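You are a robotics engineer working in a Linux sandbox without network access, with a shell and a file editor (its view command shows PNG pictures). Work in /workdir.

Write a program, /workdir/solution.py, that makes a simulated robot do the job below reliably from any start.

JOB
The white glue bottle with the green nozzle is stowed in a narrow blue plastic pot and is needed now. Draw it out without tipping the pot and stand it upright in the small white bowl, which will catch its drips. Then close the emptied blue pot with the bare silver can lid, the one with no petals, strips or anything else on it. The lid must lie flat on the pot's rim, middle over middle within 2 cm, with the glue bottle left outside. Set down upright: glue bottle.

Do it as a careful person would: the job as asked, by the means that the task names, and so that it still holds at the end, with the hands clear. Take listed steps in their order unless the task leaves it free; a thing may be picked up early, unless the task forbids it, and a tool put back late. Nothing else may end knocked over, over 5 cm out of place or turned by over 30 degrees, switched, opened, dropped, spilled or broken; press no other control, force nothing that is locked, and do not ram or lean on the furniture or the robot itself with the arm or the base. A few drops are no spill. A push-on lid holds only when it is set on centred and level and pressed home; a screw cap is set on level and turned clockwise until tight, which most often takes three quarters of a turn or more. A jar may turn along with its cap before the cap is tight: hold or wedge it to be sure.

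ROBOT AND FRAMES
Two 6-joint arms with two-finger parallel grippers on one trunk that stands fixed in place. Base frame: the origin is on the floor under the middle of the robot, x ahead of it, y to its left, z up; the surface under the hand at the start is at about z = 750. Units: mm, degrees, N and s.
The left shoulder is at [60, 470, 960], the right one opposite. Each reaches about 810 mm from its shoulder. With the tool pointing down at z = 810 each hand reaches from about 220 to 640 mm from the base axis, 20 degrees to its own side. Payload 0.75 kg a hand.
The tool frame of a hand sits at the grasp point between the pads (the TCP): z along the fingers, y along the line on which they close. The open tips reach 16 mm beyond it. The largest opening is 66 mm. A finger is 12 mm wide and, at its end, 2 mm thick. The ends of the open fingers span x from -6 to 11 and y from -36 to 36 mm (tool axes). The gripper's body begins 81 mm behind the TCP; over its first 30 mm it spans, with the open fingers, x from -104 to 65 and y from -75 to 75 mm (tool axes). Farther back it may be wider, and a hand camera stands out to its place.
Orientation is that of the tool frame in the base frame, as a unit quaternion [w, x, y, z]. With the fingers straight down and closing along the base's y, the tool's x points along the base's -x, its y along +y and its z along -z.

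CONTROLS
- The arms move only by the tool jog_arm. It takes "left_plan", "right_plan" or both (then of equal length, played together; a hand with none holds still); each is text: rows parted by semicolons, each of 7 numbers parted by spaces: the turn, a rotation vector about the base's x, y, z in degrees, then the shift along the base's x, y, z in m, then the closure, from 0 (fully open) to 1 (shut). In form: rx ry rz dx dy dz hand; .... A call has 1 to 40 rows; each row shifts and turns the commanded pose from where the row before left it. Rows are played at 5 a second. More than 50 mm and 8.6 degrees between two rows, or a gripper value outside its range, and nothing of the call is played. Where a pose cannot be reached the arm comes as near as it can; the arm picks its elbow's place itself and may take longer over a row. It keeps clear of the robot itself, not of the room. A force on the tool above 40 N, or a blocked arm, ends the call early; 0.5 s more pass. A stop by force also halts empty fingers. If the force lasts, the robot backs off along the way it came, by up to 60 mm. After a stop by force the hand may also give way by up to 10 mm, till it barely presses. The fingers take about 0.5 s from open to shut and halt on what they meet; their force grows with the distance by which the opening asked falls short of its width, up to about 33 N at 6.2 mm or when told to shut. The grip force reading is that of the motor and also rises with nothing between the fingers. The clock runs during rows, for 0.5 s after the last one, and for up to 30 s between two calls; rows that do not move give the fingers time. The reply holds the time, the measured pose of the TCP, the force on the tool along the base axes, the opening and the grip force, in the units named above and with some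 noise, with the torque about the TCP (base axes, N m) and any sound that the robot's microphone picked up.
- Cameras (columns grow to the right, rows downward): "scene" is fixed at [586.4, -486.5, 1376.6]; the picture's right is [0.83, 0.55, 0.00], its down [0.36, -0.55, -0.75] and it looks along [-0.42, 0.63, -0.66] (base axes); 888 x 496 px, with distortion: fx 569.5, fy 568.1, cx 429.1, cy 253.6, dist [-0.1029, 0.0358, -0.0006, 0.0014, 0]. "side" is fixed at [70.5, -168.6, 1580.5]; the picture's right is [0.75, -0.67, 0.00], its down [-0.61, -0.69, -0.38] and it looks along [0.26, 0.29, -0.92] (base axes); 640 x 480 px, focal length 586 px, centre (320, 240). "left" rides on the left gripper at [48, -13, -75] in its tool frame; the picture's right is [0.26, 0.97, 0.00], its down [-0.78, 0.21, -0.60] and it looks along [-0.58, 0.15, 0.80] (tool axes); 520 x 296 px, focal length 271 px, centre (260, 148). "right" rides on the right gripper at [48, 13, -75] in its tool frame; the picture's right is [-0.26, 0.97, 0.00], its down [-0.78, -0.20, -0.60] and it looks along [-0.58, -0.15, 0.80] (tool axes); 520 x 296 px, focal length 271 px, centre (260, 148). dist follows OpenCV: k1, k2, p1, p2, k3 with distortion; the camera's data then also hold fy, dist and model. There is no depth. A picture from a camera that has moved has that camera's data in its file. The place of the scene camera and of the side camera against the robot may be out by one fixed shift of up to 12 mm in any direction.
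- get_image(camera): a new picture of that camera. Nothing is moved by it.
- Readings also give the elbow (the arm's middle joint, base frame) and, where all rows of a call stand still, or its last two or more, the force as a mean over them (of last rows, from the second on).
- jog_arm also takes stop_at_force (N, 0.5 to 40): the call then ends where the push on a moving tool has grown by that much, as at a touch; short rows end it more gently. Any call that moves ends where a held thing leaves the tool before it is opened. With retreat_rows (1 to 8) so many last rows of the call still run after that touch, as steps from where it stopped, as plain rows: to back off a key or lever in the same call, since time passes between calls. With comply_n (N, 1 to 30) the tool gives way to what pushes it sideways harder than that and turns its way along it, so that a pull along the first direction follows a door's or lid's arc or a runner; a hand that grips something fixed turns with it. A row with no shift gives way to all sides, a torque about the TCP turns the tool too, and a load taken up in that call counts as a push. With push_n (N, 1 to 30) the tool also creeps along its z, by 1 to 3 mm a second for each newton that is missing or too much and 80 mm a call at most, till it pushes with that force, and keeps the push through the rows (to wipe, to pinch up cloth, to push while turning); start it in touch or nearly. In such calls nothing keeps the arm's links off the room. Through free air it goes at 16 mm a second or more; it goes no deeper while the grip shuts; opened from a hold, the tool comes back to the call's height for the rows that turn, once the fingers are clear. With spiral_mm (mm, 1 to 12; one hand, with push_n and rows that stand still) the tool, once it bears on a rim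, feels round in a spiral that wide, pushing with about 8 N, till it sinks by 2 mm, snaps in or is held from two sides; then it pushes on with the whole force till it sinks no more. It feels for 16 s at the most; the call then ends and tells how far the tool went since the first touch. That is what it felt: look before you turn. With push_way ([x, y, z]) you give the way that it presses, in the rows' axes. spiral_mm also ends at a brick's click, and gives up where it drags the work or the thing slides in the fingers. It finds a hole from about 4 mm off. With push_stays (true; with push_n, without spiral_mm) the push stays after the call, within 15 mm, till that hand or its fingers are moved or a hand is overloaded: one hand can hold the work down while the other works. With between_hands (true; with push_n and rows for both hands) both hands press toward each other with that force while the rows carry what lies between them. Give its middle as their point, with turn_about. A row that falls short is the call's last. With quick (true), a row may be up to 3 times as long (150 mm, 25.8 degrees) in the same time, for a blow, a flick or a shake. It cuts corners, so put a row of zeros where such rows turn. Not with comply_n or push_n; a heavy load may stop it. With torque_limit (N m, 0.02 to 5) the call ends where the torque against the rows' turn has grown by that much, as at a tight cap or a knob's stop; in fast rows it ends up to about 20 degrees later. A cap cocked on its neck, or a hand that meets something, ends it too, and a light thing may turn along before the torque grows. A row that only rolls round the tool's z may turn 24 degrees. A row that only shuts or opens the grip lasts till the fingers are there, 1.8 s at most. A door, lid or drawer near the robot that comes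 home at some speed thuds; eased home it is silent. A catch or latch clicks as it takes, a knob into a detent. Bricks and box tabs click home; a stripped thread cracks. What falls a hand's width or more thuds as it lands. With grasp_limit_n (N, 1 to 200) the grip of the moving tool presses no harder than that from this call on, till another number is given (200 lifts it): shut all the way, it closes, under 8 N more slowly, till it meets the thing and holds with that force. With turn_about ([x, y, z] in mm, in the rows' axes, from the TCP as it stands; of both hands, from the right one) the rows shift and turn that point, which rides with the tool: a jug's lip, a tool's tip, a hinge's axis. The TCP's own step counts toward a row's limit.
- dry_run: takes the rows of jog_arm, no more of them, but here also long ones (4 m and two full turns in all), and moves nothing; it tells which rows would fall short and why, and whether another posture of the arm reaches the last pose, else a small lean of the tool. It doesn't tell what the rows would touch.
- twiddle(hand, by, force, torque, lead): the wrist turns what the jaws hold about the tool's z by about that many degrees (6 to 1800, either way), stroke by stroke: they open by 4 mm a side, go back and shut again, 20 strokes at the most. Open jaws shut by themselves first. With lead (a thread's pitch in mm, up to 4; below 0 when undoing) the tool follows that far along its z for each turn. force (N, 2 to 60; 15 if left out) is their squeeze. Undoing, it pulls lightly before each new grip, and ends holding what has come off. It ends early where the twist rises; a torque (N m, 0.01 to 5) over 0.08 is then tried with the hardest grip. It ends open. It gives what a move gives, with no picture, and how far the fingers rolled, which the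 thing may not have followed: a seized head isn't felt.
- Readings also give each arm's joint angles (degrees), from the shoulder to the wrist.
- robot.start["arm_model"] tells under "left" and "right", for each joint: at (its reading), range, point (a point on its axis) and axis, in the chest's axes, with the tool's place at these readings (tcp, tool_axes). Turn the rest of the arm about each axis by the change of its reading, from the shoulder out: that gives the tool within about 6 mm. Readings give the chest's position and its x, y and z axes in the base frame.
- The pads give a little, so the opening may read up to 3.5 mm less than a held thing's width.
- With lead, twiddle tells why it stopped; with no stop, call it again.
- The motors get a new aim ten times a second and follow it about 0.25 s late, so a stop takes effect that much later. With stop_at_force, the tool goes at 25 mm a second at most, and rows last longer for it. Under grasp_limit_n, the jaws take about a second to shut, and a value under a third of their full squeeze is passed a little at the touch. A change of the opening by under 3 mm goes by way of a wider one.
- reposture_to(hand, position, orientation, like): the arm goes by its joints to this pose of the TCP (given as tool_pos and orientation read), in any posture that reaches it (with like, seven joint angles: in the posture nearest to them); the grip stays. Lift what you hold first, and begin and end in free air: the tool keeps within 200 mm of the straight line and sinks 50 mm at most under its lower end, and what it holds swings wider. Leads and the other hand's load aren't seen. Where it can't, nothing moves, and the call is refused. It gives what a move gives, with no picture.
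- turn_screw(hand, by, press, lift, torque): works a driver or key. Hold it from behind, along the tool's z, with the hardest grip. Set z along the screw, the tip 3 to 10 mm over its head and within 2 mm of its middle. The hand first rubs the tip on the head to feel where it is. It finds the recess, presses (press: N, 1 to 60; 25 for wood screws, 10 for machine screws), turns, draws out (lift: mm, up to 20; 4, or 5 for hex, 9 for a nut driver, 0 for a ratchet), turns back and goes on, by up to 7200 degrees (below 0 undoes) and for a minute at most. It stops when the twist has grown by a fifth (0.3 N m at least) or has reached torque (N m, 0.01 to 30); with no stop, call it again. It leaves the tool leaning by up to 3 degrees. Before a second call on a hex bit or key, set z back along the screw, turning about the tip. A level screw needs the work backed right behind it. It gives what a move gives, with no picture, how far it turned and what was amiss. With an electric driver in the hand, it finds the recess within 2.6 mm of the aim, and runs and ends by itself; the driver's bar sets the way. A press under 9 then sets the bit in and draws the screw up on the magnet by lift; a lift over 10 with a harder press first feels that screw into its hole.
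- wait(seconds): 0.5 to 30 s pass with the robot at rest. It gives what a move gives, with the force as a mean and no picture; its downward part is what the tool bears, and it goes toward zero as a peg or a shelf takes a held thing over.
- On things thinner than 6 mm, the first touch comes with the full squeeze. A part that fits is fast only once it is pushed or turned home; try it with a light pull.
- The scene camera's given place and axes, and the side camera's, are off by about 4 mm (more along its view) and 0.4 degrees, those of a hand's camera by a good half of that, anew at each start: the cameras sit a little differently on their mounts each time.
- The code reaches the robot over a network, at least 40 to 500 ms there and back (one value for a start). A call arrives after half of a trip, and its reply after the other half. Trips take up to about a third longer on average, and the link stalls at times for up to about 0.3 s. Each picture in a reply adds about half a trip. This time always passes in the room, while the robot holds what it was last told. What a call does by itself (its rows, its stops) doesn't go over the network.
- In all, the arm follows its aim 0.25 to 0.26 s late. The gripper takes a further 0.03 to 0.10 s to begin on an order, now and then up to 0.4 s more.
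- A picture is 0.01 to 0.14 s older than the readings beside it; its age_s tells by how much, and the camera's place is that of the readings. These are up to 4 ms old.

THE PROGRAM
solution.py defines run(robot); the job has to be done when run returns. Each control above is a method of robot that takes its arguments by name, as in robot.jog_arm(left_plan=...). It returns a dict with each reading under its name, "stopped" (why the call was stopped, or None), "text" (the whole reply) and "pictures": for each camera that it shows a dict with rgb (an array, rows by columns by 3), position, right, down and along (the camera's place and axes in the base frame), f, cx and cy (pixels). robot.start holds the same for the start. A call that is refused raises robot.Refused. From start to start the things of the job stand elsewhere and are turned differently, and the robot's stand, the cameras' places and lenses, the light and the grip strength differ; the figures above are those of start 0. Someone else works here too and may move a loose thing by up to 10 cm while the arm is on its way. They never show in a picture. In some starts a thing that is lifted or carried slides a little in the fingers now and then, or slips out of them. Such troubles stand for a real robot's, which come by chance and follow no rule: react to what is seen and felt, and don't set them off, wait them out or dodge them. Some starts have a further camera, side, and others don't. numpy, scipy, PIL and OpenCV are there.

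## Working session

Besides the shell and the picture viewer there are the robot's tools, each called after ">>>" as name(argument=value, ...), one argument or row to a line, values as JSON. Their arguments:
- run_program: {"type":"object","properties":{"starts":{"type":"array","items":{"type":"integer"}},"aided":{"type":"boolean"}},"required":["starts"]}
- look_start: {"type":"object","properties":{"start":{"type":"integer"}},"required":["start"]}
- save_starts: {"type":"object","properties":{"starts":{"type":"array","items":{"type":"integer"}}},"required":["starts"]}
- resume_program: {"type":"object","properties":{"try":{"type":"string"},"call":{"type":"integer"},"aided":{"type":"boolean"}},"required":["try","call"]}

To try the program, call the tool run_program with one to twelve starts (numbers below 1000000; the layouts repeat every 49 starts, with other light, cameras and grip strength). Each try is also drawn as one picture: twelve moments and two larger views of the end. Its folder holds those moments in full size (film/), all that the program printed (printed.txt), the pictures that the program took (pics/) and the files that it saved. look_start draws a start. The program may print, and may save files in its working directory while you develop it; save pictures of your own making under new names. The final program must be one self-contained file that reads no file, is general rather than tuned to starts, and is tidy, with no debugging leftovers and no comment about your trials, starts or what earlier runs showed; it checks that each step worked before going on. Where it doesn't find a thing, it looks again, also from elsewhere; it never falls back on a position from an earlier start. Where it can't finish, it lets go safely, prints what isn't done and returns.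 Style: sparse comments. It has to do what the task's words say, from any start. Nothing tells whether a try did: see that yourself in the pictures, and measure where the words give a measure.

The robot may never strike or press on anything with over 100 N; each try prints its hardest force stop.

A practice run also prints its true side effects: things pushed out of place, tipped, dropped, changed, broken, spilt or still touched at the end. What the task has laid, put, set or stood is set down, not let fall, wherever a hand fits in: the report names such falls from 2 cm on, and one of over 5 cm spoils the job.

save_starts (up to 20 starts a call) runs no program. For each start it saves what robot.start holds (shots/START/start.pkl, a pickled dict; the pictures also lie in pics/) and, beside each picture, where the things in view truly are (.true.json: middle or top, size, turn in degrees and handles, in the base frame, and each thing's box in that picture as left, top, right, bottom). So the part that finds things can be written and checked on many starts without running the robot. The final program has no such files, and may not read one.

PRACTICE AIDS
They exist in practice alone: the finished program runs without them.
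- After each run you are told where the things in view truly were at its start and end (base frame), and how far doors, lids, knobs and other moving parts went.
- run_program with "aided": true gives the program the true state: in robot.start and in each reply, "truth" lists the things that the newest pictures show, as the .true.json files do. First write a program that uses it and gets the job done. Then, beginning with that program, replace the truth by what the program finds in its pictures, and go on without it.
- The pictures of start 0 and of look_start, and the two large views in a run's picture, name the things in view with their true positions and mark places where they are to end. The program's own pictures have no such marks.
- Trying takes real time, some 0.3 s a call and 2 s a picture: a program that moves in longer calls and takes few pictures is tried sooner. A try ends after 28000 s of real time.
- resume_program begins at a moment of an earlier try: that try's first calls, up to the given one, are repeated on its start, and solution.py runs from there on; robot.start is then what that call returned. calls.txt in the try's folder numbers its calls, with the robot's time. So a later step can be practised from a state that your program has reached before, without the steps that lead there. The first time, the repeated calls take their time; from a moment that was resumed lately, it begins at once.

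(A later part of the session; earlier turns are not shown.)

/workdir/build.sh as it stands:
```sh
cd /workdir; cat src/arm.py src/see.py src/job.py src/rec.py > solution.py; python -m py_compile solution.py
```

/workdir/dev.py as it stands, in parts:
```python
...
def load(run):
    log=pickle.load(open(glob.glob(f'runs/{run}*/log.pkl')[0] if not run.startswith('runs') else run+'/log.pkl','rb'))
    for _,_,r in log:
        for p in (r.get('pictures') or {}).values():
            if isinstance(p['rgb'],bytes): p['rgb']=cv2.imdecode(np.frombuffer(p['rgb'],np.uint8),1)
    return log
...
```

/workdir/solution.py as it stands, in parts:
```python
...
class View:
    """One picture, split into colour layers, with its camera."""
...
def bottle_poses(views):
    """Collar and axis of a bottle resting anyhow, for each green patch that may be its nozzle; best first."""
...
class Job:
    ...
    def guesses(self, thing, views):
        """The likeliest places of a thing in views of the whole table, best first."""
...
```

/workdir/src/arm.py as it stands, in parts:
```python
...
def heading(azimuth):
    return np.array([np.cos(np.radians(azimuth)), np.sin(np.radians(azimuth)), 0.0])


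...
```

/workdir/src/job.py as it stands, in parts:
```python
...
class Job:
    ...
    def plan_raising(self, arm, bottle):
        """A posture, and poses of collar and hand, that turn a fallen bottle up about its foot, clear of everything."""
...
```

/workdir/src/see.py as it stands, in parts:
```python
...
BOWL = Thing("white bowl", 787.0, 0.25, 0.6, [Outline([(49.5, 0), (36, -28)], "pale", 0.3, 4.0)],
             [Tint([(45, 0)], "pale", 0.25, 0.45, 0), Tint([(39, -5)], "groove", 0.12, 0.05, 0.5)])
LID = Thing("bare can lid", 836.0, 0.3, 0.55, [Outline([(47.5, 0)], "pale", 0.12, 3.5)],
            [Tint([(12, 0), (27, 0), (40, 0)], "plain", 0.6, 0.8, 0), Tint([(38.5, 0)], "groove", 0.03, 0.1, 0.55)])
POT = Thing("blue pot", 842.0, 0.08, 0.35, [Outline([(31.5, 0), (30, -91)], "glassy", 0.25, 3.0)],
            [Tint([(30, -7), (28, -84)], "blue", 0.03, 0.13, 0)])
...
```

```bash
cd /workdir; cat src/see.py; cat rep.py; cat ed.py
```

```text
TABLE, FOOT = 750.0, 111.0
RAYS = np.array([heading(angle)[:2] for angle in np.arange(0, 360, 9)])

# An outline is the hull of circles (radius, height above the thing's place), seen as a step in one colour layer.
# A thing is looked at closely where the pooled evidence reaches its hint, and believed where it scores its proof.
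# A tint is what a layer should read on circles of the thing's surface; without it the score falls to its floor.
Outline = namedtuple("Outline", "circles layer step margin")
Tint = namedtuple("Tint", "circles layer none full floor")
Thing = namedtuple("Thing", "name height hint proof outlines tints")
BOTTLE = Thing("glue bottle", 865.0, 0.12, 0.32,
               [Outline([(8.6, 9), (2.5, 34)], "green", 0.25, 2.2), Outline([(14, 8), (14, -8)], "cream", 0.15, 2.0)],
               [Tint([(3, 15)], "green", 0.1, 0.3, 0)])
BOWL = Thing("white bowl", 787.0, 0.25, 0.6, [Outline([(49.5, 0), (36, -28)], "pale", 0.3, 4.0)],
             [Tint([(45, 0)], "pale", 0.25, 0.45, 0), Tint([(39, -5)], "groove", 0.12, 0.05, 0.5)])
LID = Thing("bare can lid", 836.0, 0.3, 0.55, [Outline([(47.5, 0)], "pale", 0.12, 3.5)],
            [Tint([(12, 0), (27, 0), (40, 0)], "plain", 0.6, 0.8, 0), Tint([(38.5, 0)], "groove", 0.03, 0.1, 0.55)])
POT = Thing("blue pot", 842.0, 0.08, 0.35, [Outline([(31.5, 0), (30, -91)], "glassy", 0.25, 3.0)],
            [Tint([(30, -7), (28, -84)], "blue", 0.03, 0.13, 0)])
HELD = BOTTLE._replace(outlines=[Outline([(8.3, 9), (7.6, 15), (2.3, 37)], "green", 0.25, 2.2), BOTTLE.outlines[1],
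                                 Outline([(2, 37)], "light green", 0.12, 1.0)])
FALLEN = BOTTLE._replace(hint=0.15, proof=0.4, tints=[*BOTTLE.tints, Tint([(4, -20), (4, -30), (4, -104)], "pale", 0.2, 0.4, 0.3)])


class View:
    """One picture, split into colour layers, with its camera."""

    def __init__(self, picture):
        self.origin = np.array(picture["position"], float)
        self.axes = turn(turn_of(np.array([picture[axis] for axis in ("right", "down", "along")])))
        self.focal = np.array([picture["f"], picture.get("fy") or picture["f"]])
        self.middle = np.array([picture["cx"], picture["cy"]]) - 0.5
        self.dist = list(picture.get("dist", [0.0] * 5))
        rgb = cv2.GaussianBlur(picture["rgb"].astype(np.float32), (0, 0), 0.7) / 255
        lit = rgb[(rgb.min(2) > 0.12) & (rgb.max(2) < 0.9)]
        cast = np.median(lit / lit[:, 1:2], axis=0) if len(lit) else np.ones(3, np.float32)
        rgb = np.minimum(rgb / cast, 1 / cast.max())
        low, high = rgb.min(2), rgb.max(2)
        red, green, blue = np.log(rgb + 0.03).transpose(2, 0, 1)
        self.layers = {
            "green": green - np.maximum(red, blue),
            "light green": np.log(rgb.mean(2) + 0.03) - np.clip(8 * (rgb[..., 0] - 0.9 * rgb[..., 1]), 0, 1),
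            "cream": (red + green) / 2 - 0.7 * blue - 0.8 * np.maximum(green - red - 0.1, 0),
            "blue": np.clip(blue - red, 0, 0.9) * (green - blue < 0.1 * (blue - red)),
            "plain": (low + 0.05) / (high + 0.05),
            "pale": cv2.morphologyEx(np.maximum(low - 0.7 * (high - low), 0.1), cv2.MORPH_CLOSE, np.ones((5, 5))),
            "groove": cv2.dilate(cv2.morphologyEx(low, cv2.MORPH_BLACKHAT, np.ones((7, 7))) / (low + 0.05), np.ones((3, 3))),
        }
        self.layers["glassy"] = self.layers["blue"] + np.clip(self.layers["pale"] - 0.3, 0, 0.3)
        self.share = 1.0

    def hide(self, polygons, share):
        """Leave out parts of the picture; things are then scored by the share of them that can show."""
        hidden = np.zeros(self.layers["pale"].shape, np.uint8)
        for polygon in polygons:
            cv2.fillPoly(hidden, [np.round(polygon).astype(np.int32)], 1)
        self.layers = {name: np.where(hidden, np.nan, layer) for name, layer in self.layers.items()}
        self.share = share

    def local(self, places, axes):
        return (places - self.origin) @ self.axes.T, axes @ self.axes.T

    def pixels(self, flat):
        k1, k2, p1, p2, k3 = self.dist
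        x, y = flat[..., :1], flat[..., 1:]
        square = np.minimum(x * x + y * y, 1.5)
        bent = flat * (1 + square * (k1 + square * (k2 + square * k3)) + 2 * (p1 * y + p2 * x)) + square * [p2, p1]
        return bent * self.focal + self.middle

    def green_spots(self):
        """Rays to the middles of the picture's green patches."""
        _, _, sizes, middles = cv2.connectedComponentsWithStats((self.layers["green"] > 0.2).astype(np.uint8))
        for pixel in middles[1:][sizes[1:, cv2.CC_STAT_AREA] >= 15]:
            flat = (pixel - self.middle) / self.focal
            for _ in range(4):
                flat = flat + (pixel - self.pixels(flat)) / self.focal
            yield np.r_[flat, 1] @ self.axes

    def sample(self, layer, pixels):
        """A layer's values at these pixels; nan outside the picture."""
        return ndimage.map_coordinates(self.layers[layer], np.nan_to_num(pixels.T[::-1], nan=-9), order=1, cval=np.nan).T

    def hull(self, centres, axes, circles, normals=None):
        """Pixels and outward normals round the hull of some circles, for poses in the camera's frame."""
        square = lambda vector: vector[..., :, None] * vector[..., None, :]
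        best = None
        for radius, height in circles:
            dual = radius ** 2 * (np.eye(3) - square(axes)) - square(centres + height * axes)
            dual = dual / dual[..., 2:, 2:]
            shape = square(dual[..., :2, 2]) - dual[..., :2, :2]
            if normals is None:
                size = np.trace(shape, axis1=-2, axis2=-1) + np.sqrt(np.abs(np.linalg.det(shape)))
                normals = unit(size[..., None, None] * RAYS - RAYS @ shape)
            reach = normals @ shape
            points = dual[..., None, :2, 2] + reach / np.sqrt(np.abs((reach * normals).sum(-1, keepdims=True)) + 1e-12)
            best = points if best is None else np.where(((points - best) * normals).sum(-1, keepdims=True) > 0, points, best)
        return self.pixels(best), normals

    def score(self, thing, centres, axes):
        """How well the picture shows the thing at each of these poses, from 0 to 1."""
        mean = lambda values: np.nansum(values, 1) / np.maximum(np.isfinite(values).sum(1), self.share * values.shape[1])
        axes = np.broadcast_to(axes, centres.shape)
        across = unit(np.cross(axes, [0.6, 0.8, 0.05]))
        ring = RAYS[::4] @ np.stack([across, np.cross(axes, across)], 1)
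        scores = (centres[:, 2] > 60).astype(float)
        for tint in thing.tints:
            spots = np.hstack([(centres + height * axes)[:, None] + radius * ring for radius, height in tint.circles])
            values = self.sample(tint.layer, self.pixels(spots[..., :2] / np.maximum(spots[..., 2:], 1)))
            shown = np.clip((values - tint.none) / (tint.full - tint.none), 0, 1)
            scores *= tint.floor + (1 - tint.floor) * np.nansum(shown, 1) / np.maximum(np.isfinite(shown).sum(1), 2)
        keep = scores > 0.25
        edges = 0.0
        for outline in thing.outlines:
            points, normals = self.hull(centres[keep], axes[keep], outline.circles)
            margin = normals * np.maximum(outline.margin * self.focal[0] / centres[keep, 2], 1.5)[:, None, None]
            step = self.sample(outline.layer, points - margin) - self.sample(outline.layer, points + margin)
            edges = edges + mean(np.tanh(step / outline.step)) / len(thing.outlines)
        scores[keep] *= np.maximum(edges, 0)
        return np.where(keep, scores, 0)

    def edges(self, outline, centre, axis, reach):
        """The strongest step near each point of an outline: pixels, normals and weights."""
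        points, normals = self.hull(centre, axis, outline.circles)
        reach = max(reach * outline.margin * self.focal[0] / centre[2], 2.5)
        offsets = np.arange(-reach - 2, reach + 2.1, 0.25)
        profile = self.sample(outline.layer, points[:, None] + offsets[:, None] * normals[:, None])
        steps = np.nan_to_num(profile[:, :-16] - profile[:, 16:]).clip(0) / outline.step
        offsets = offsets[8:-8]
        peak = (steps * np.exp(-0.5 * (offsets / reach) ** 2)).argmax(1)
        strength = steps[np.arange(len(steps)), peak]
        crest = (steps - 0.7 * strength[:, None]).clip(0) * (np.abs(offsets - offsets[peak, None]) < 2.5) + 1e-9
        return points + normals * (crest @ offsets / crest.sum(1))[:, None], normals, np.tanh(strength) ** 2


STEP = 4.0
AREA = np.stack(np.meshgrid(np.arange(150, 660, STEP), np.arange(-380, 420, STEP), indexing="ij"), -1)


def pooled(thing, views):
    """Evidence for the thing over the table. The last view is a hand's, whose aim is the most in doubt."""
    places = np.dstack([AREA, np.full(AREA.shape[:2], thing.height)]).reshape(-1, 3)
    total = np.zeros(AREA.shape[:2])
    for view, doubt in zip(views, [10] * (len(views) - 1) + [25]):
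        scores = view.score(thing, *view.local(places, UP)).reshape(total.shape) ** 2
        fall = -0.1 * (np.arange(-3 * doubt, 3 * doubt + 1, STEP) / doubt) ** 2
        for axis in (fall[:, None], fall[None]):
            scores = ndimage.grey_dilation(scores, structure=axis, mode="constant")
        total += scores
    return total


def bottle_poses(views):
    """Collar and axis of a bottle resting anyhow, for each green patch that may be its nozzle; best first."""
    ways = product(range(0, 360, 12), range(0, 110, 15), (0, 15, 35))
    axes, raised = map(np.array, zip(*[(leaning(azimuth, lean)[:, 2], raised) for azimuth, lean, raised in ways]))
    propped = (raised > 0) | (np.abs(axes[:, 2]) > 0.1) & (axes[:, 2] < 0.99)
    nozzle = TABLE + raised + np.maximum(FOOT * axes[:, 2], 0) + 14 * np.hypot(*axes.T[:2]) + 19 * axes[:, 2]
    found = []
    for view in views:
        for ray in view.green_spots():
            collars = view.origin + np.outer((nozzle - view.origin[2]) / ray[2], ray) - 19 * axes
            scores = view.score(FALLEN, *view.local(collars, axes)) - 0.12 * propped
            best = scores.argmax()
            if scores[best] > FALLEN.hint and (AREA[0, 0] < collars[best, :2]).all() and (collars[best, :2] < AREA[-1, -1]).all():
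                found.append((scores[best], collars[best], axes[best]))
                note("pose", "%.2f" % scores[best], collars[best], axes[best] * 100)  #D
    return [pose[1:] for pose in sorted(found, key=lambda pose: -pose[0])]


class Track:
    """A thing's place and lean as one hand sees it, together with that hand's true turn against its readings."""

    def __init__(self, arm, thing, place, spread, lean=0.3, axis=UP, learns=True):
        self.arm, self.thing, self.learns = arm, thing, learns
        self.frame = leaning(bearing(axis), lean_of(axis))
        self.state = np.r_[place, 0.0, 0.0, arm.skew]
        self.doubt = min(np.hypot(arm.skew_doubt, arm.skew_drift(arm.skew_posture)), 3.0) if learns else 0.05
        self.cover = np.diag(np.r_[np.broadcast_to(spread, 3), np.broadcast_to(lean, 2), np.full(3, self.doubt)] ** 2)
        self.seen_from, self.posture = arm.pos, arm.angles
        self.view = None

    @property
    def place(self):
        return self.state[:3]

    @property
    def axis(self):
        return self.frame @ turn([*self.state[3:5], 0])[:, 2]

    def local(self, view, states):
        undo = turn(-states[..., 5:] @ self.arm.rot.T)
        axes = turn(states[..., 3:6] * [1, 1, 0])[..., 2] @ self.frame.T
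        carry = lambda vectors: np.einsum("...ij,...j->...i", undo, vectors)
        return view.local(self.arm.pos + carry(states[..., :3] - self.arm.pos), carry(axes))

    def beside(self, view, offsets):
        """Points at these offsets from the thing, each with the thing's axis, in a camera's frame."""
        return self.local(view, self.state + np.pad(offsets, [(0, 0), (0, 5)]))

    def refine(self, view, state, cover):
        """Fit the outlines to the edges near them. Blur and shading may widen or shift each by part of a pixel."""
        outlines = self.thing.outlines
        prior = block_diag(np.linalg.inv(cover), np.eye(3 * len(outlines)) / 0.7 ** 2)
        mean = np.r_[self.state, np.zeros(3 * len(outlines))]
        guess = np.r_[state, mean[8:]]
        for reach in (2.0, 1.5, 1.0, 0.7):
            found = [view.edges(outline, *self.local(view, guess[:8]), reach) for outline in outlines]
            bias = block_diag(*[np.c_[np.ones(len(normals)), normals] for _, normals, _ in found])
            for _ in range(3):
                poses = self.local(view, guess[:8] + 0.05 * np.eye(9, 8, -1))
                miss = np.hstack([((view.hull(*poses, outline.circles, normals)[0] - points) * normals).sum(-1)
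                                  for outline, (points, normals, _) in zip(outlines, found)])
                slope = np.c_[(miss[1:] - miss[0]).T / 0.05, bias]
                miss = miss[0] + bias @ guess[8:]
                weighed = slope.T * np.hstack([edge[2] for edge in found]) / (1 + (miss / reach / 1.5) ** 2) ** 2
                sure = weighed @ slope + prior
                guess = guess - np.linalg.solve(sure, weighed @ miss + prior @ (guess - mean))
        return guess[:8], np.linalg.inv(sure)[:8, :8]

    def search(self, view, cover):
        """The best fit among poses drawn round the present estimate: score, state and covariance."""
        root = np.linalg.cholesky(cover)
        draws = np.random.default_rng(0).normal(size=(8000, 8)) * np.linspace(0.3, 1.8, 8000)[:, None]
        states = self.state + draws @ root.T
        rate = lambda states: view.score(self.thing, *self.local(view, states))
        odd = lambda states: 0.004 * (np.linalg.solve(root, (states - self.state).T) ** 2).sum(0)
        fits = [self.refine(view, states[best], cover) for best in np.argsort(odd(states) - rate(states))[:6]]
        states = np.array([fit[0] for fit in fits])
        scores = rate(states)
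        best = np.argmax(scores - odd(states))
        return scores[best], *fits[best]

    def update(self, view, known=True):
        """Take in a picture; False if the thing doesn't show about where it should be. A known one needs less proof."""
        way = np.linalg.norm(self.arm.pos - self.seen_from)
        drift = lambda shift, skew: self.cover + np.diag(np.r_[np.full(3, shift), 0, 0, np.full(3, skew)] ** 2)
        score, state, cover = self.search(view, drift(0.6 + 0.015 * way, self.arm.skew_drift(self.posture)))
        if score < 0.85:
            wider = self.search(view, drift(10.0, min(self.doubt, 2.0)))
            if wider[0] > score + 0.1:
                score, state, cover = wider
        self.score = score  #D
        note("  see", self.arm.hand, self.thing.name, "%.2f" % score, state, "way %.0f" % way)  #D
        self.arm.robot.log[-1][2].setdefault("fits", []).append((self.thing.name, state, score))  #D
        if score < self.thing.proof * (0.7 if known else 1):
            return False
        self.state, self.cover, self.view = state, cover, view
        self.seen_from, self.posture = self.arm.pos, self.arm.angles
        if self.learns:
            self.arm.skew, self.arm.skew_posture = state[5:], self.posture
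            self.arm.skew_doubt = 0.5 + np.sqrt(np.diag(cover)[5:].mean())
        return True
"""compact report of runs: python rep.py 012 [more]"""
import sys,re,glob,pickle,numpy as np
np.set_printoptions(precision=0,suppress=True,linewidth=200)
def truths(log):
    T={};out=[]
    for n,k,r in log:
        for t in r.get('truth') or []: T[t['name']]=t
        out.append(dict(T))
    return out
I=lambda v:'('+','.join('%d'%round(x) for x in v)+')'
def rep(run):
    log=pickle.load(open(run+'/log.pkl','rb'));TT=truths(log);notes=open(run+'/notes.txt').read().split('\n')
    c=lambda i,n:np.array(TT[i][n]['centre'],float)
    out=run.split('start')[-1].rjust(3);mins={};seen=set()
    aided='glue bottle' in TT[-1]
    for l in notes:
        m=re.match(r'#(\d+) +(\S+)(.*)',l)
        if not m: continue
        i,w,rest=int(m[1]),m[2],m[3]
        if w=='see':
            q=re.match(r' (\w+) (.*?) (\d\.\d\d)',rest);mins.setdefault(q[1][0]+q[2].split()[-1],[]).append(float(q[3]))
        if w in('TROUBLE','STOP','guess') and out.count('[')<7:
            rest=rest.replace('stopped in ','').replace('the ','').replace(' hand','');out+=f' [{i}{rest[:40]}]'
        if not aided: continue
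        if w=='lifted': out+=f" t{TT[i]['glue bottle']['tilt']}"
        if w=='liddown': out+=f" ld{I((c(i,'bare can lid')-c(i,'plastic pot'))[:2])}"
        if w=='plan': out+=' plan'+I([float(x) for x in rest.strip(' []').split()][1:])
        if w=='down':
            col,b=c(i,'glue bottle collar'),c(i,'glue bottle');out+=f" foot{I((col+(b-col)*111/53-c(i,'bowl'))[:2])}"
    if aided:
        e=len(log)-1;T=TT[e]
        out+=f" END bot{I(c(e,'glue bottle')-c(e,'bowl'))}t{T['glue bottle']['tilt']} lid{I(c(e,'bare can lid')-c(e,'plastic pot'))}t{T['bare can lid']['tilt']}"
        for n in('plastic pot','bowl','bead jar'):
            first=next(t[n] for t in TT if n in t);d=np.linalg.norm(c(e,n)-first['centre']);y=(T[n]['yaw']-first['yaw']+180)%360-180
            if d>5 or abs(y)>8 or T[n]['tilt']>2: out+=f" {n.split()[-1]}:{d:.0f}mm,{y:.0f}deg,t{T[n]['tilt']}"
    out+=' | '+' '.join(f'{k}{sorted(v)[1 if k=="lbowl" and len(v)>1 else 0]:.2f}'.replace('0.','.') for k,v in mins.items())
    print(out)
if __name__=='__main__':
  for p in sys.argv[1:]:
    for run in sorted(glob.glob(f'runs/{p}*'),key=lambda r:int(r.split('start')[-1])): rep(run)
def sub(f,pairs):
    s=open(f).read()
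    for a,b in pairs:
        assert s.count(a)==1,(f,a,s.count(a))
        s=s.replace(a,b)
    open(f,'w').write(s)
def between(f,a,b,new):
    s=open(f).read();assert s.count(a)==1,(a,s.count(a));i=s.index(a);j=s.index(b,i) if b else len(s)
    open(f,'w').write(s[:i]+new+s[j:])
```

```bash
cd /workdir; ls -d runs/03*; ls runs/031_start1006 runs/031_start1006/pics | head -80; cat runs/031_start1006/printed.txt; cut -c1-150 runs/031_start1006/calls.txt | tail -50; diff <(grep -v '#D' src/job.py) <(sed -n '/^# Points in the tool frame/,$p' final_v2.py) | head -220
```

```text
runs/030_start1000
runs/030_start1001
runs/030_start1002
runs/030_start1003
runs/030_start1004
runs/030_start1005
runs/030_start1006
runs/030_start1007
runs/030_start1008
runs/030_start1009
runs/030_start1010
runs/030_start1011
runs/031_start1006
runs/031_start1011
runs/031_start1006:
calls.txt
film
film.png
log.pkl
notes.txt
pics
printed.txt
solution.py

runs/031_start1006/pics:
000_left.json
000_left.png
000_right.json
000_right.png
000_scene.json
000_scene.png
000_side.json
000_side.png
003_scene.json
003_scene.png
004_side.json
004_side.png
005_left.json
005_left.png
008_left.json
008_left.png
010_left.json
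010_left.png
014_left.json
014_left.png
017_left.json
017_left.png
021_left.json
021_left.png
023_left.json
023_left.png
026_left.json
026_left.png
031_left.json
031_left.png
034_left.json
034_left.png
038_left.json
038_left.png
041_left.json
041_left.png
058_left.json
058_left.png
066_left.json
066_left.png
068_left.json
068_left.png
072_scene.json
072_scene.png
073_side.json
073_side.png
074_left.json
074_left.png
077_right.json
077_right.png
079_left.json
079_left.png
082_left.json
082_left.png
084_left.json
084_left.png
088_right.json
088_right.png
090_right.json
090_right.png
092_right.json
092_right.png
095_right.json
095_right.png
103_left.json
103_left.png
108_left.json
108_left.png
110_left.json
77 158.7 s jog_arm
78 159.9 s jog_arm
79 160.8 s jog_arm
80 165.8 s jog_arm
81 170.7 s jog_arm
82 170.7 s get_image
83 176.1 s jog_arm
84 177.9 s jog_arm
85 179.7 s jog_arm
86 179.8 s get_image
87 183.3 s jog_arm
88 183.4 s get_image
89 186.4 s jog_arm
90 188.3 s jog_arm
91 190.1 s jog_arm
92 191.9 s jog_arm
93 193.8 s jog_arm
94 195.6 s jog_arm
95 197.4 s jog_arm
96 199.2 s jog_arm
97 201.0 s jog_arm
98 202.8 s jog_arm
99 204.6 s jog_arm
100 206.4 s jog_arm
101 208.2 s jog_arm
102 210.0 s jog_arm
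103 211.8 s jog_arm
104 211.8 s get_image
105 215.2 s jog_arm
106 217.0 s jog_arm
107 218.8 s jog_arm
108 220.6 s jog_arm
109 222.4 s jog_arm
110 224.2 s jog_arm
111 226.1 s jog_arm
112 227.9 s jog_arm
113 229.7 s jog_arm
114 231.5 s jog_arm
115 231.6 s get_image
116 234.3 s jog_arm
117 235.5 s jog_arm
118 238.1 s jog_arm
119 241.5 s jog_arm
120 241.6 s get_image
121 247.2 s jog_arm
122 247.3 s get_image
123 250.4 s jog_arm
124 250.5 s get_image
125 255.2 s jog_arm
126 257.4 s jog_arm
1,2d0
< 
< 
74c72
<         self.holder, self.places = self.left, {}
---
>         self.places = {}
82c80
<         return self.holder.closure >= COLLAR_GRIP and self.holder.width > 23.5
---
>         return self.left.closure >= COLLAR_GRIP and self.left.width > 23.5
96c94
<         if camera == self.holder.hand and self.has_bottle:
---
>         if camera == "left" and self.has_bottle:
103,104c101,102
<         undo = self.holder.true_axes.T
<         self.foot[:], self.spine = undo @ (bottle.place - FOOT * bottle.axis - self.holder.pos), undo @ bottle.axis
---
>         undo = self.left.true_axes.T
>         self.foot[:], self.spine = undo @ (bottle.place - FOOT * bottle.axis - self.left.pos), undo @ bottle.axis
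108c106
<         arm = self.holder
---
>         arm = self.left
140,145d137
<     def stow(self, arm):
<         """Take an empty hand up and out of the other's way."""
<         arm.rise(1000)
<         if not arm.swing_to(np.array([330.0, 380 * arm.side, 1050]), tool_axes(-20 * arm.side, 90, 0), [arm.zero]):
<             raise Trouble("the %s arm can't get out of the way" % arm.hand)
< 
229,231c221,223
<         self.holder.grip(0.45, COLLAR_GRIP)
<         if not self.has_bottle or self.holder.width > 32:
<             self.holder.grip(ROUND_COLLAR)
---
>         self.left.grip(0.45, COLLAR_GRIP)
>         if not self.has_bottle or self.left.width > 32:
>             self.left.grip(ROUND_COLLAR)
242,244c234
<         gripped_at, hang = arm.pos, np.linalg.norm(self.foot)
<         arm.go(gripped_at + 95 * UP, arm.true_axes, 6, 10)
<         self.look("left")
---
>         arm.go(arm.pos + 130 * UP, arm.true_axes, 6, 10)
247,255d236
<         slide = np.linalg.norm(self.foot) - hang
<         if slide > min(12, depth - 3):
<             arm.go(gripped_at + (slide + 12) * UP, arm.true_axes, 6, 10)
<             self.put_down()
<             raise Trouble("the bottle keeps sliding in the fingers")
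< 
<     def put_down(self):
<         self.holder.lower(70)
<         self.holder.grip(0.5, ROUND_COLLAR)
259c240
<         return turn(np.degrees(np.cross(self.holder.true_axes @ self.spine, UP))) @ self.holder.true_axes
---
>         return turn(np.degrees(np.cross(self.left.true_axes @ self.spine, UP))) @ self.left.true_axes
262c243
<         """Take the bottle over a place, with its foot well above the pot's rim."""
---
>         """Take the bottle over a place, once its foot is seen to hang well above the pot's rim."""
263a245
>         self.look("left")
270c252
<         arm = self.holder
---
>         arm = self.left
272c254
<             self.look(arm.hand)
---
>             self.look("left")
305c287
<     def plan_raising(self, arm, bottle):
---
>     def plan_raising(self, bottle):
307c289
<         hand, near = hand_points(arm.side) - PAD, self.obstacles()
---
>         arm, hand, near = self.left, hand_points(1) - PAD, self.obstacles()
330,331c312,313
<                     return arm, posture, collars, axes
<         return None
---
>                     return posture, collars, axes
>         raise Lost("the fallen bottle lies where the hand can't get at it")
334a317
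>         arm = self.left
336,342c319
<         plan = self.plan_raising(self.left, bottle) or self.plan_raising(self.right, bottle)
<         if not plan:
<             raise Lost("the fallen bottle lies where no hand can get at it")
<         arm, posture, collars, axes = plan
<         if arm is self.right:
<             self.stow(self.left)
<             bottle = Track(arm, FALLEN, bottle.place, [10, 10, 6], [4, 2], bottle.axis)
---
>         posture, collars, axes = self.plan_raising(bottle)
344,345c321,326
<             raise Trouble("the %s arm can't turn to the fallen bottle" % arm.hand)
<         self.holder = arm
---
>             raise Trouble("the left arm can't turn to the fallen bottle")
>         arm.grip(0.2)
>         for height, within in ((90, 15), (45, 6), (20, 4), (6, 4)):
>             self.approach(bottle, height * UP, axes[0], PAD, within)
>         arm.lower(12)
>         self.grip_collar(bottle)
347,351d327
<             arm.grip(0.2)
<             for height, within in ((90, 15), (45, 6), (20, 4), (6, 4)):
<                 self.approach(bottle, height * UP, axes[0], PAD, within)
<             arm.lower(12)
<             self.grip_collar(bottle)
357,359c333,334
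<                 self.put_down()
<             self.holder = self.left
<             self.stow(arm)
---
>                 arm.lower(60)
>                 arm.grip(0.5, ROUND_COLLAR)
489c464
<             if np.linalg.norm(miss) < 6.5 and abs(miss @ heading(azimuth)) < 4.5:
---
>             if np.linalg.norm(miss) < 6.5 and miss @ heading(azimuth) > -4.5:
524c499
<         self.stow(self.right)
---
>         self.right.go(np.array([330.0, -380, 1050]), tool_axes(20, 90, 0), 40, 20)
```

```bash
cd /workdir; cat runs/030_start1006/printed.txt; cut -c1-150 runs/030_start1006/calls.txt | tail -25; ls runs/030_start1006/ runs/030_start1006/pics | tr '\n' ' '; echo; cat runs/031_start1006/printed.txt; grep -n -E "TROUBLE|hold|raising|SOUND|STOP" runs/031_start1006/notes.txt | head -40
```

```text
Not done: standing the glue bottle in the bowl and closing the pot with the lid (the fallen bottle lies where the hand can't get at it).
45 94.1 s jog_arm
46 97.5 s jog_arm
47 97.6 s get_image
48 100.5 s jog_arm
49 100.6 s get_image
50 105.6 s jog_arm
51 106.8 s jog_arm
52 109.3 s reposture_to
53 109.4 s get_image
54 111.8 s jog_arm
55 111.9 s get_image
56 115.3 s jog_arm
57 117.7 s jog_arm
58 117.8 s get_image
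59 120.9 s jog_arm
60 121.0 s get_image
61 124.8 s jog_arm
62 126.6 s jog_arm
63 126.7 s get_image
64 129.3 s jog_arm
65 129.4 s get_image
66 133.4 s jog_arm
67 133.5 s get_image
68 133.9 s get_image
69 134.2 s get_image
runs/030_start1006/: calls.txt film film.png pics printed.txt solution.py  runs/030_start1006/pics: 000_left.json 000_left.png 000_right.json 000_right.png 000_scene.json 000_scene.png 000_side.json 000_side.png 003_scene.json 003_scene.png 004_side.json 004_side.png 005_left.json 005_left.png 008_left.json 008_left.png 010_left.json 010_left.png 014_left.json 014_left.png 017_left.json 017_left.png 021_left.json 021_left.png 023_left.json 023_left.png 026_left.json 026_left.png 031_left.json 031_left.png 035_left.json 035_left.png 039_left.json 039_left.png 042_left.json 042_left.png 046_left.json 046_left.png 049_left.json 049_left.png 051_scene.json 051_scene.png 052_side.json 052_side.png 053_left.json 053_left.png 058_left.json 058_left.png 061_left.json 061_left.png 066_left.json 066_left.png 068_left.json 068_left.png 072_left.json 072_left.png 074_left.json 074_left.png 078_left.json 078_left.png 080_left.json 080_left.png 083_scene.json 083_scene.png 084_side.json 084_side.png 085_left.json 085_left.png 
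26:#25   hold [-51.3   0.8  89.3]
29:#27   hold [-51.1   1.5  89. ]
34:#30   hold [-52.3   2.   89.2]
39:#32   hold [-51.6   1.8  89.1]
51:#45   hold [-52.8   1.9  89.2]
```

View /workdir/runs/030_start1006/pics/083_scene.png

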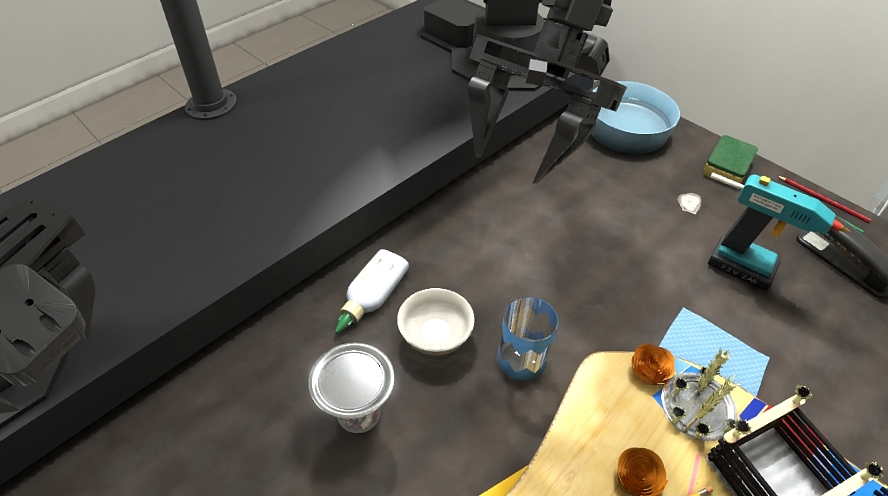

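View /workdir/runs/030_start1006/pics/084_side.png

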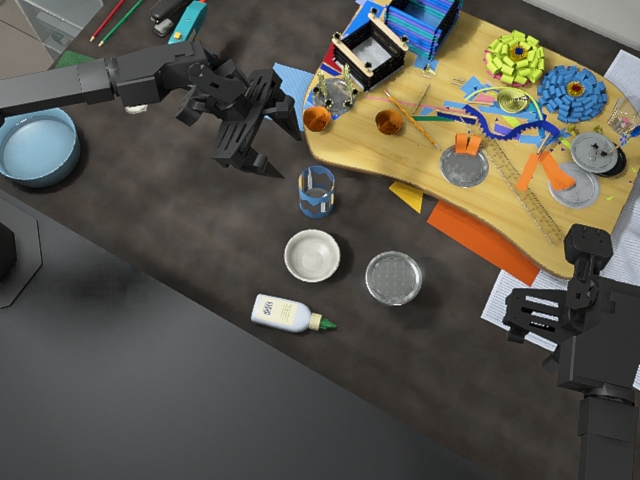

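```bash
cd /workdir; cat > t_raise2.py <<'EOF'
import pickle,time,sys
exec(''.join(x for f in ('arm','see','job') for x in open(f'src/{f}.py') if '#D' not in x))
np.set_printoptions(precision=0,suppress=True,linewidth=200)
class R: start=pickle.load(open('runs/031_start1006/log.pkl','rb'))[0][2]
class B: pass
job=Job(R);rng=np.random.default_rng(1)
arm=getattr(job,sys.argv[1])
for i in range(6):
    pot=np.array([470,40,842.])+[*rng.normal(0,5,2),0];job.places={POT.name:pot,BOWL.name:np.array([362,-11,787.])+[*rng.normal(0,5,2),0],LID.name:pot+[-90,-200,-6]}
    b=B();az=-73+rng.normal(0,5);b.axis=heading(az);b.place=np.array([264,-74,764.])+[*rng.normal(0,8,2),0]
    t=time.time();p=job.plan_raising(arm,b);print(arm.hand,b.place,'%.0f'%az,bool(p),'%.0fs'%(time.time()-t),*( [p[1],p[2][-1],p[3][0][:,2]*100,p[3][-1][:,2]*100] if p else []))
EOF
(python t_raise2.py left > /tmp/l.txt &  python t_raise2.py right > /tmp/r.txt; wait); cat /tmp/l.txt /tmp/r.txt
```

```text
left [268. -78. 764.] -68 True 3s [69. 45. 36. -0. 88.  1.] [259.  57. 873.] [  6. -16. -98.] [ 36. -92.  17.]
left [258. -75. 764.] -70 True 6s [70. 43. 41.  0. 86. -0.] [266.  29. 873.] [  6. -16. -98.] [ 33. -93.  17.]
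left [262. -74. 764.] -77 True 10s [69. 43. 41.  1. 86. -8.] [237. -11. 873.] [  4. -17. -98.] [-76. -62.  17.]
left [263. -77. 764.] -82 True 4s [ 69.  45.  38.   2.  88. -13.] [248.  33. 873.] [  2. -17. -98.] [-82. -54.  17.]
left [280. -69. 764.] -75 True 3s [67. 44. 39.  1. 87. -8.] [251.  38. 873.] [  5. -17. -98.] [-74. -65.  17.]
left [254. -79. 764.] -72 True 10s [70. 44. 39.  0. 87. -2.] [266.  26. 873.] [  5. -17. -98.] [ 30. -94.  17.]
right [268. -78. 764.] -68 True 19s [ 55.  11.  96.  19.  64. -64.] [227.  25. 873.] [-13.  32. -94.] [ 94.  -7. -34.]
right [258. -75. 764.] -70 True 5s [ 56.   9.  98.  18.  62. 119.] [221.  29. 873.] [-12.  32. -94.] [ 93. -10. -34.]
right [262. -74. 764.] -77 True 4s [ 61.  15.  87.   3.  74. 137.] [237.  34. 873.] [  -2.    8. -100.] [ 97. -22.  -9.]
right [263. -77. 764.] -82 True 11s [ 61.  14.  88.   3.  74. 143.] [248.  33. 873.] [  -1.    9. -100.] [ 95. -32.  -9.]
right [280. -69. 764.] -75 True 20s [ 60.  18.  82.   4.  76. -46.] [220.   7. 873.] [  -2.    8. -100.] [-57.  81.  -9.]
right [254. -79. 764.] -72 True 5s [ 62.  14.  89.   4.  74. 133.] [221.  26. 873.] [  -3.    8. -100.] [ 99. -15.  -9.]
```

```bash
cd /workdir; sh build.sh; grep -n "^DROPS" solution.py; cat > t_stock.py <<'EOF'
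import json,pickle
exec(''.join(x for f in ('arm','see','job') for x in open(f'src/{f}.py') if '#D' not in x))
np.set_printoptions(precision=0,suppress=True,linewidth=200)
class R: start=pickle.load(open('runs/031_start1006/log.pkl','rb'))[0][2]
job=Job(R)
def view(n):
    p=json.load(open(f'runs/030_start1006/pics/{n}.json'));p['rgb']=cv2.imread(f'runs/030_start1006/pics/{n}.png')[...,::-1].copy();return View(p)
V=[view(n) for n in('083_scene','084_side','085_left')]
for t in (POT,LID,BOWL): print(t.name,job.guesses(t,V))
for n in ('072_left','074_left','078_left','080_left'): print(n,[(c,a*100) for c,a in bottle_poses([view(n)])[:2]])
EOF
python t_stock.py
```

```text
1085:DROPS = []
blue pot [array([462.,  40., 842.])]
bare can lid [array([ 370., -164.,  836.]), array([338., -20., 836.])]
white bowl [array([354.,  -8., 787.]), array([390., -56., 787.])]
072_left [(array([264., -76., 799.]), array([ 31., -95.,   0.]))]
074_left [(array([270., -75., 799.]), array([ 10., -99.,   0.]))]
078_left [(array([264., -76., 799.]), array([ 31., -95.,   0.]))]
080_left [(array([264., -79., 764.]), array([ 31., -95.,   0.]))]
```

>>> resume_program(
  try="030_start1006",
  call=52,
  aided=true,
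)

```text
start 1006: the program ran to its end; ended at 691 s after 245 calls; force stops 0; side effects: glue bottle tipped; glue bottle was dropped, not set down; picture: runs/032_start1006/film.png
truly, at the start (base frame, mm): glue bottle middle [470.0, 40.0, 812.0], turned -90.0 degrees; bead bowl top [362.0, -11.0, 757.0], turned -89.0 degrees; bare can lid middle [380.0, -160.0, 836.0], turned -90.0 degrees; plastic pot middle [470.0, 40.0, 796.0], turned -90.0 degrees; glue nozzle middle [470.0, 40.0, 883.0], turned to 180.0 degrees (shut 0.0, open 180.0); glue bottle collar middle [470.0, 40.0, 865.0], turned -90.0 degrees; bead jar middle [380.0, -160.0, 792.0], turned -90.0 degrees; bowl middle [362.0, -11.0, 769.0], turned -89.0 degrees; paper rose middle [601.0, 120.0, 802.0], turned -90.0 degrees; paper sheet middle [570.0, -270.0, 751.0]; hot glue stick middle [531.0, 388.0, 884.0], slid to 0.0 (shut 0.0, open 44.0); paper sheet middle [583.0, -99.0, 750.0]; paper scrap middle [624.0, 150.0, 790.0]; glue gun switch middle [571.0, 395.0, 907.0], slid to 0.0 (shut 0.0, open 12.0); can lid with two petals middle [659.0, -169.0, 791.0], turned -90.0 degrees; paper scrap middle [642.0, 125.0, 790.0]
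truly, at the end (base frame, mm): glue bottle middle [356.0, 60.0, 764.0], turned -92.0 degrees; bead bowl top [361.0, -12.0, 757.0], turned -89.0 degrees; bare can lid middle [380.0, -160.0, 836.0], turned -90.0 degrees; plastic pot middle [476.0, 35.0, 796.0], turned -97.0 degrees; hot glue stick middle [531.0, 388.0, 884.0], slid to 0.0 (shut 0.0, open 44.0); glue gun switch middle [571.0, 395.0, 907.0], slid to 0.0 (shut 0.0, open 12.0); glue gun middle [621.0, 404.0, 838.0], turned 10.0 degrees; water bowl middle [290.0, 560.0, 778.0], turned -90.0 degrees; bead jar middle [380.0, -160.0, 792.0], turned -90.0 degrees; glue gun trigger middle [616.0, 403.0, 849.0], slid to -0.0 (shut 0.0, open 10.0); sponge middle [475.0, 600.0, 766.0]; battery pack middle [600.0, 400.0, 761.0], turned 10.0 degrees; paper sheet middle [570.0, -270.0, 751.0]; glue bottle collar middle [409.0, 58.0, 764.0], turned -92.0 degrees; glue nozzle middle [427.0, 58.0, 764.0], turned to 180.0 degrees (shut 0.0, open 180.0); paper rose middle [601.0, 120.0, 802.0], turned -90.0 degrees
truly, parts that move: glue nozzle turns from 0 (shut) to 180 (open) degrees: 180 at the start, 180 to 180 on the way, 180 at the end; hot glue stick slides from 0 (shut) to 44 (open) mm: 0 at the start, 0 to 0 on the way, 0 at the end; glue gun switch slides from 0 (shut) to 12 (open) mm: 0 at the start, 0 to 0 on the way, 0 at the end; glue gun trigger slides from 0 (shut) to 10 (open) mm: -0 at the start, -0 to -0 on the way, -0 at the end
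Not done: standing the glue bottle in the bowl and closing the pot with the lid (the glue bottle was lost from sight).
```

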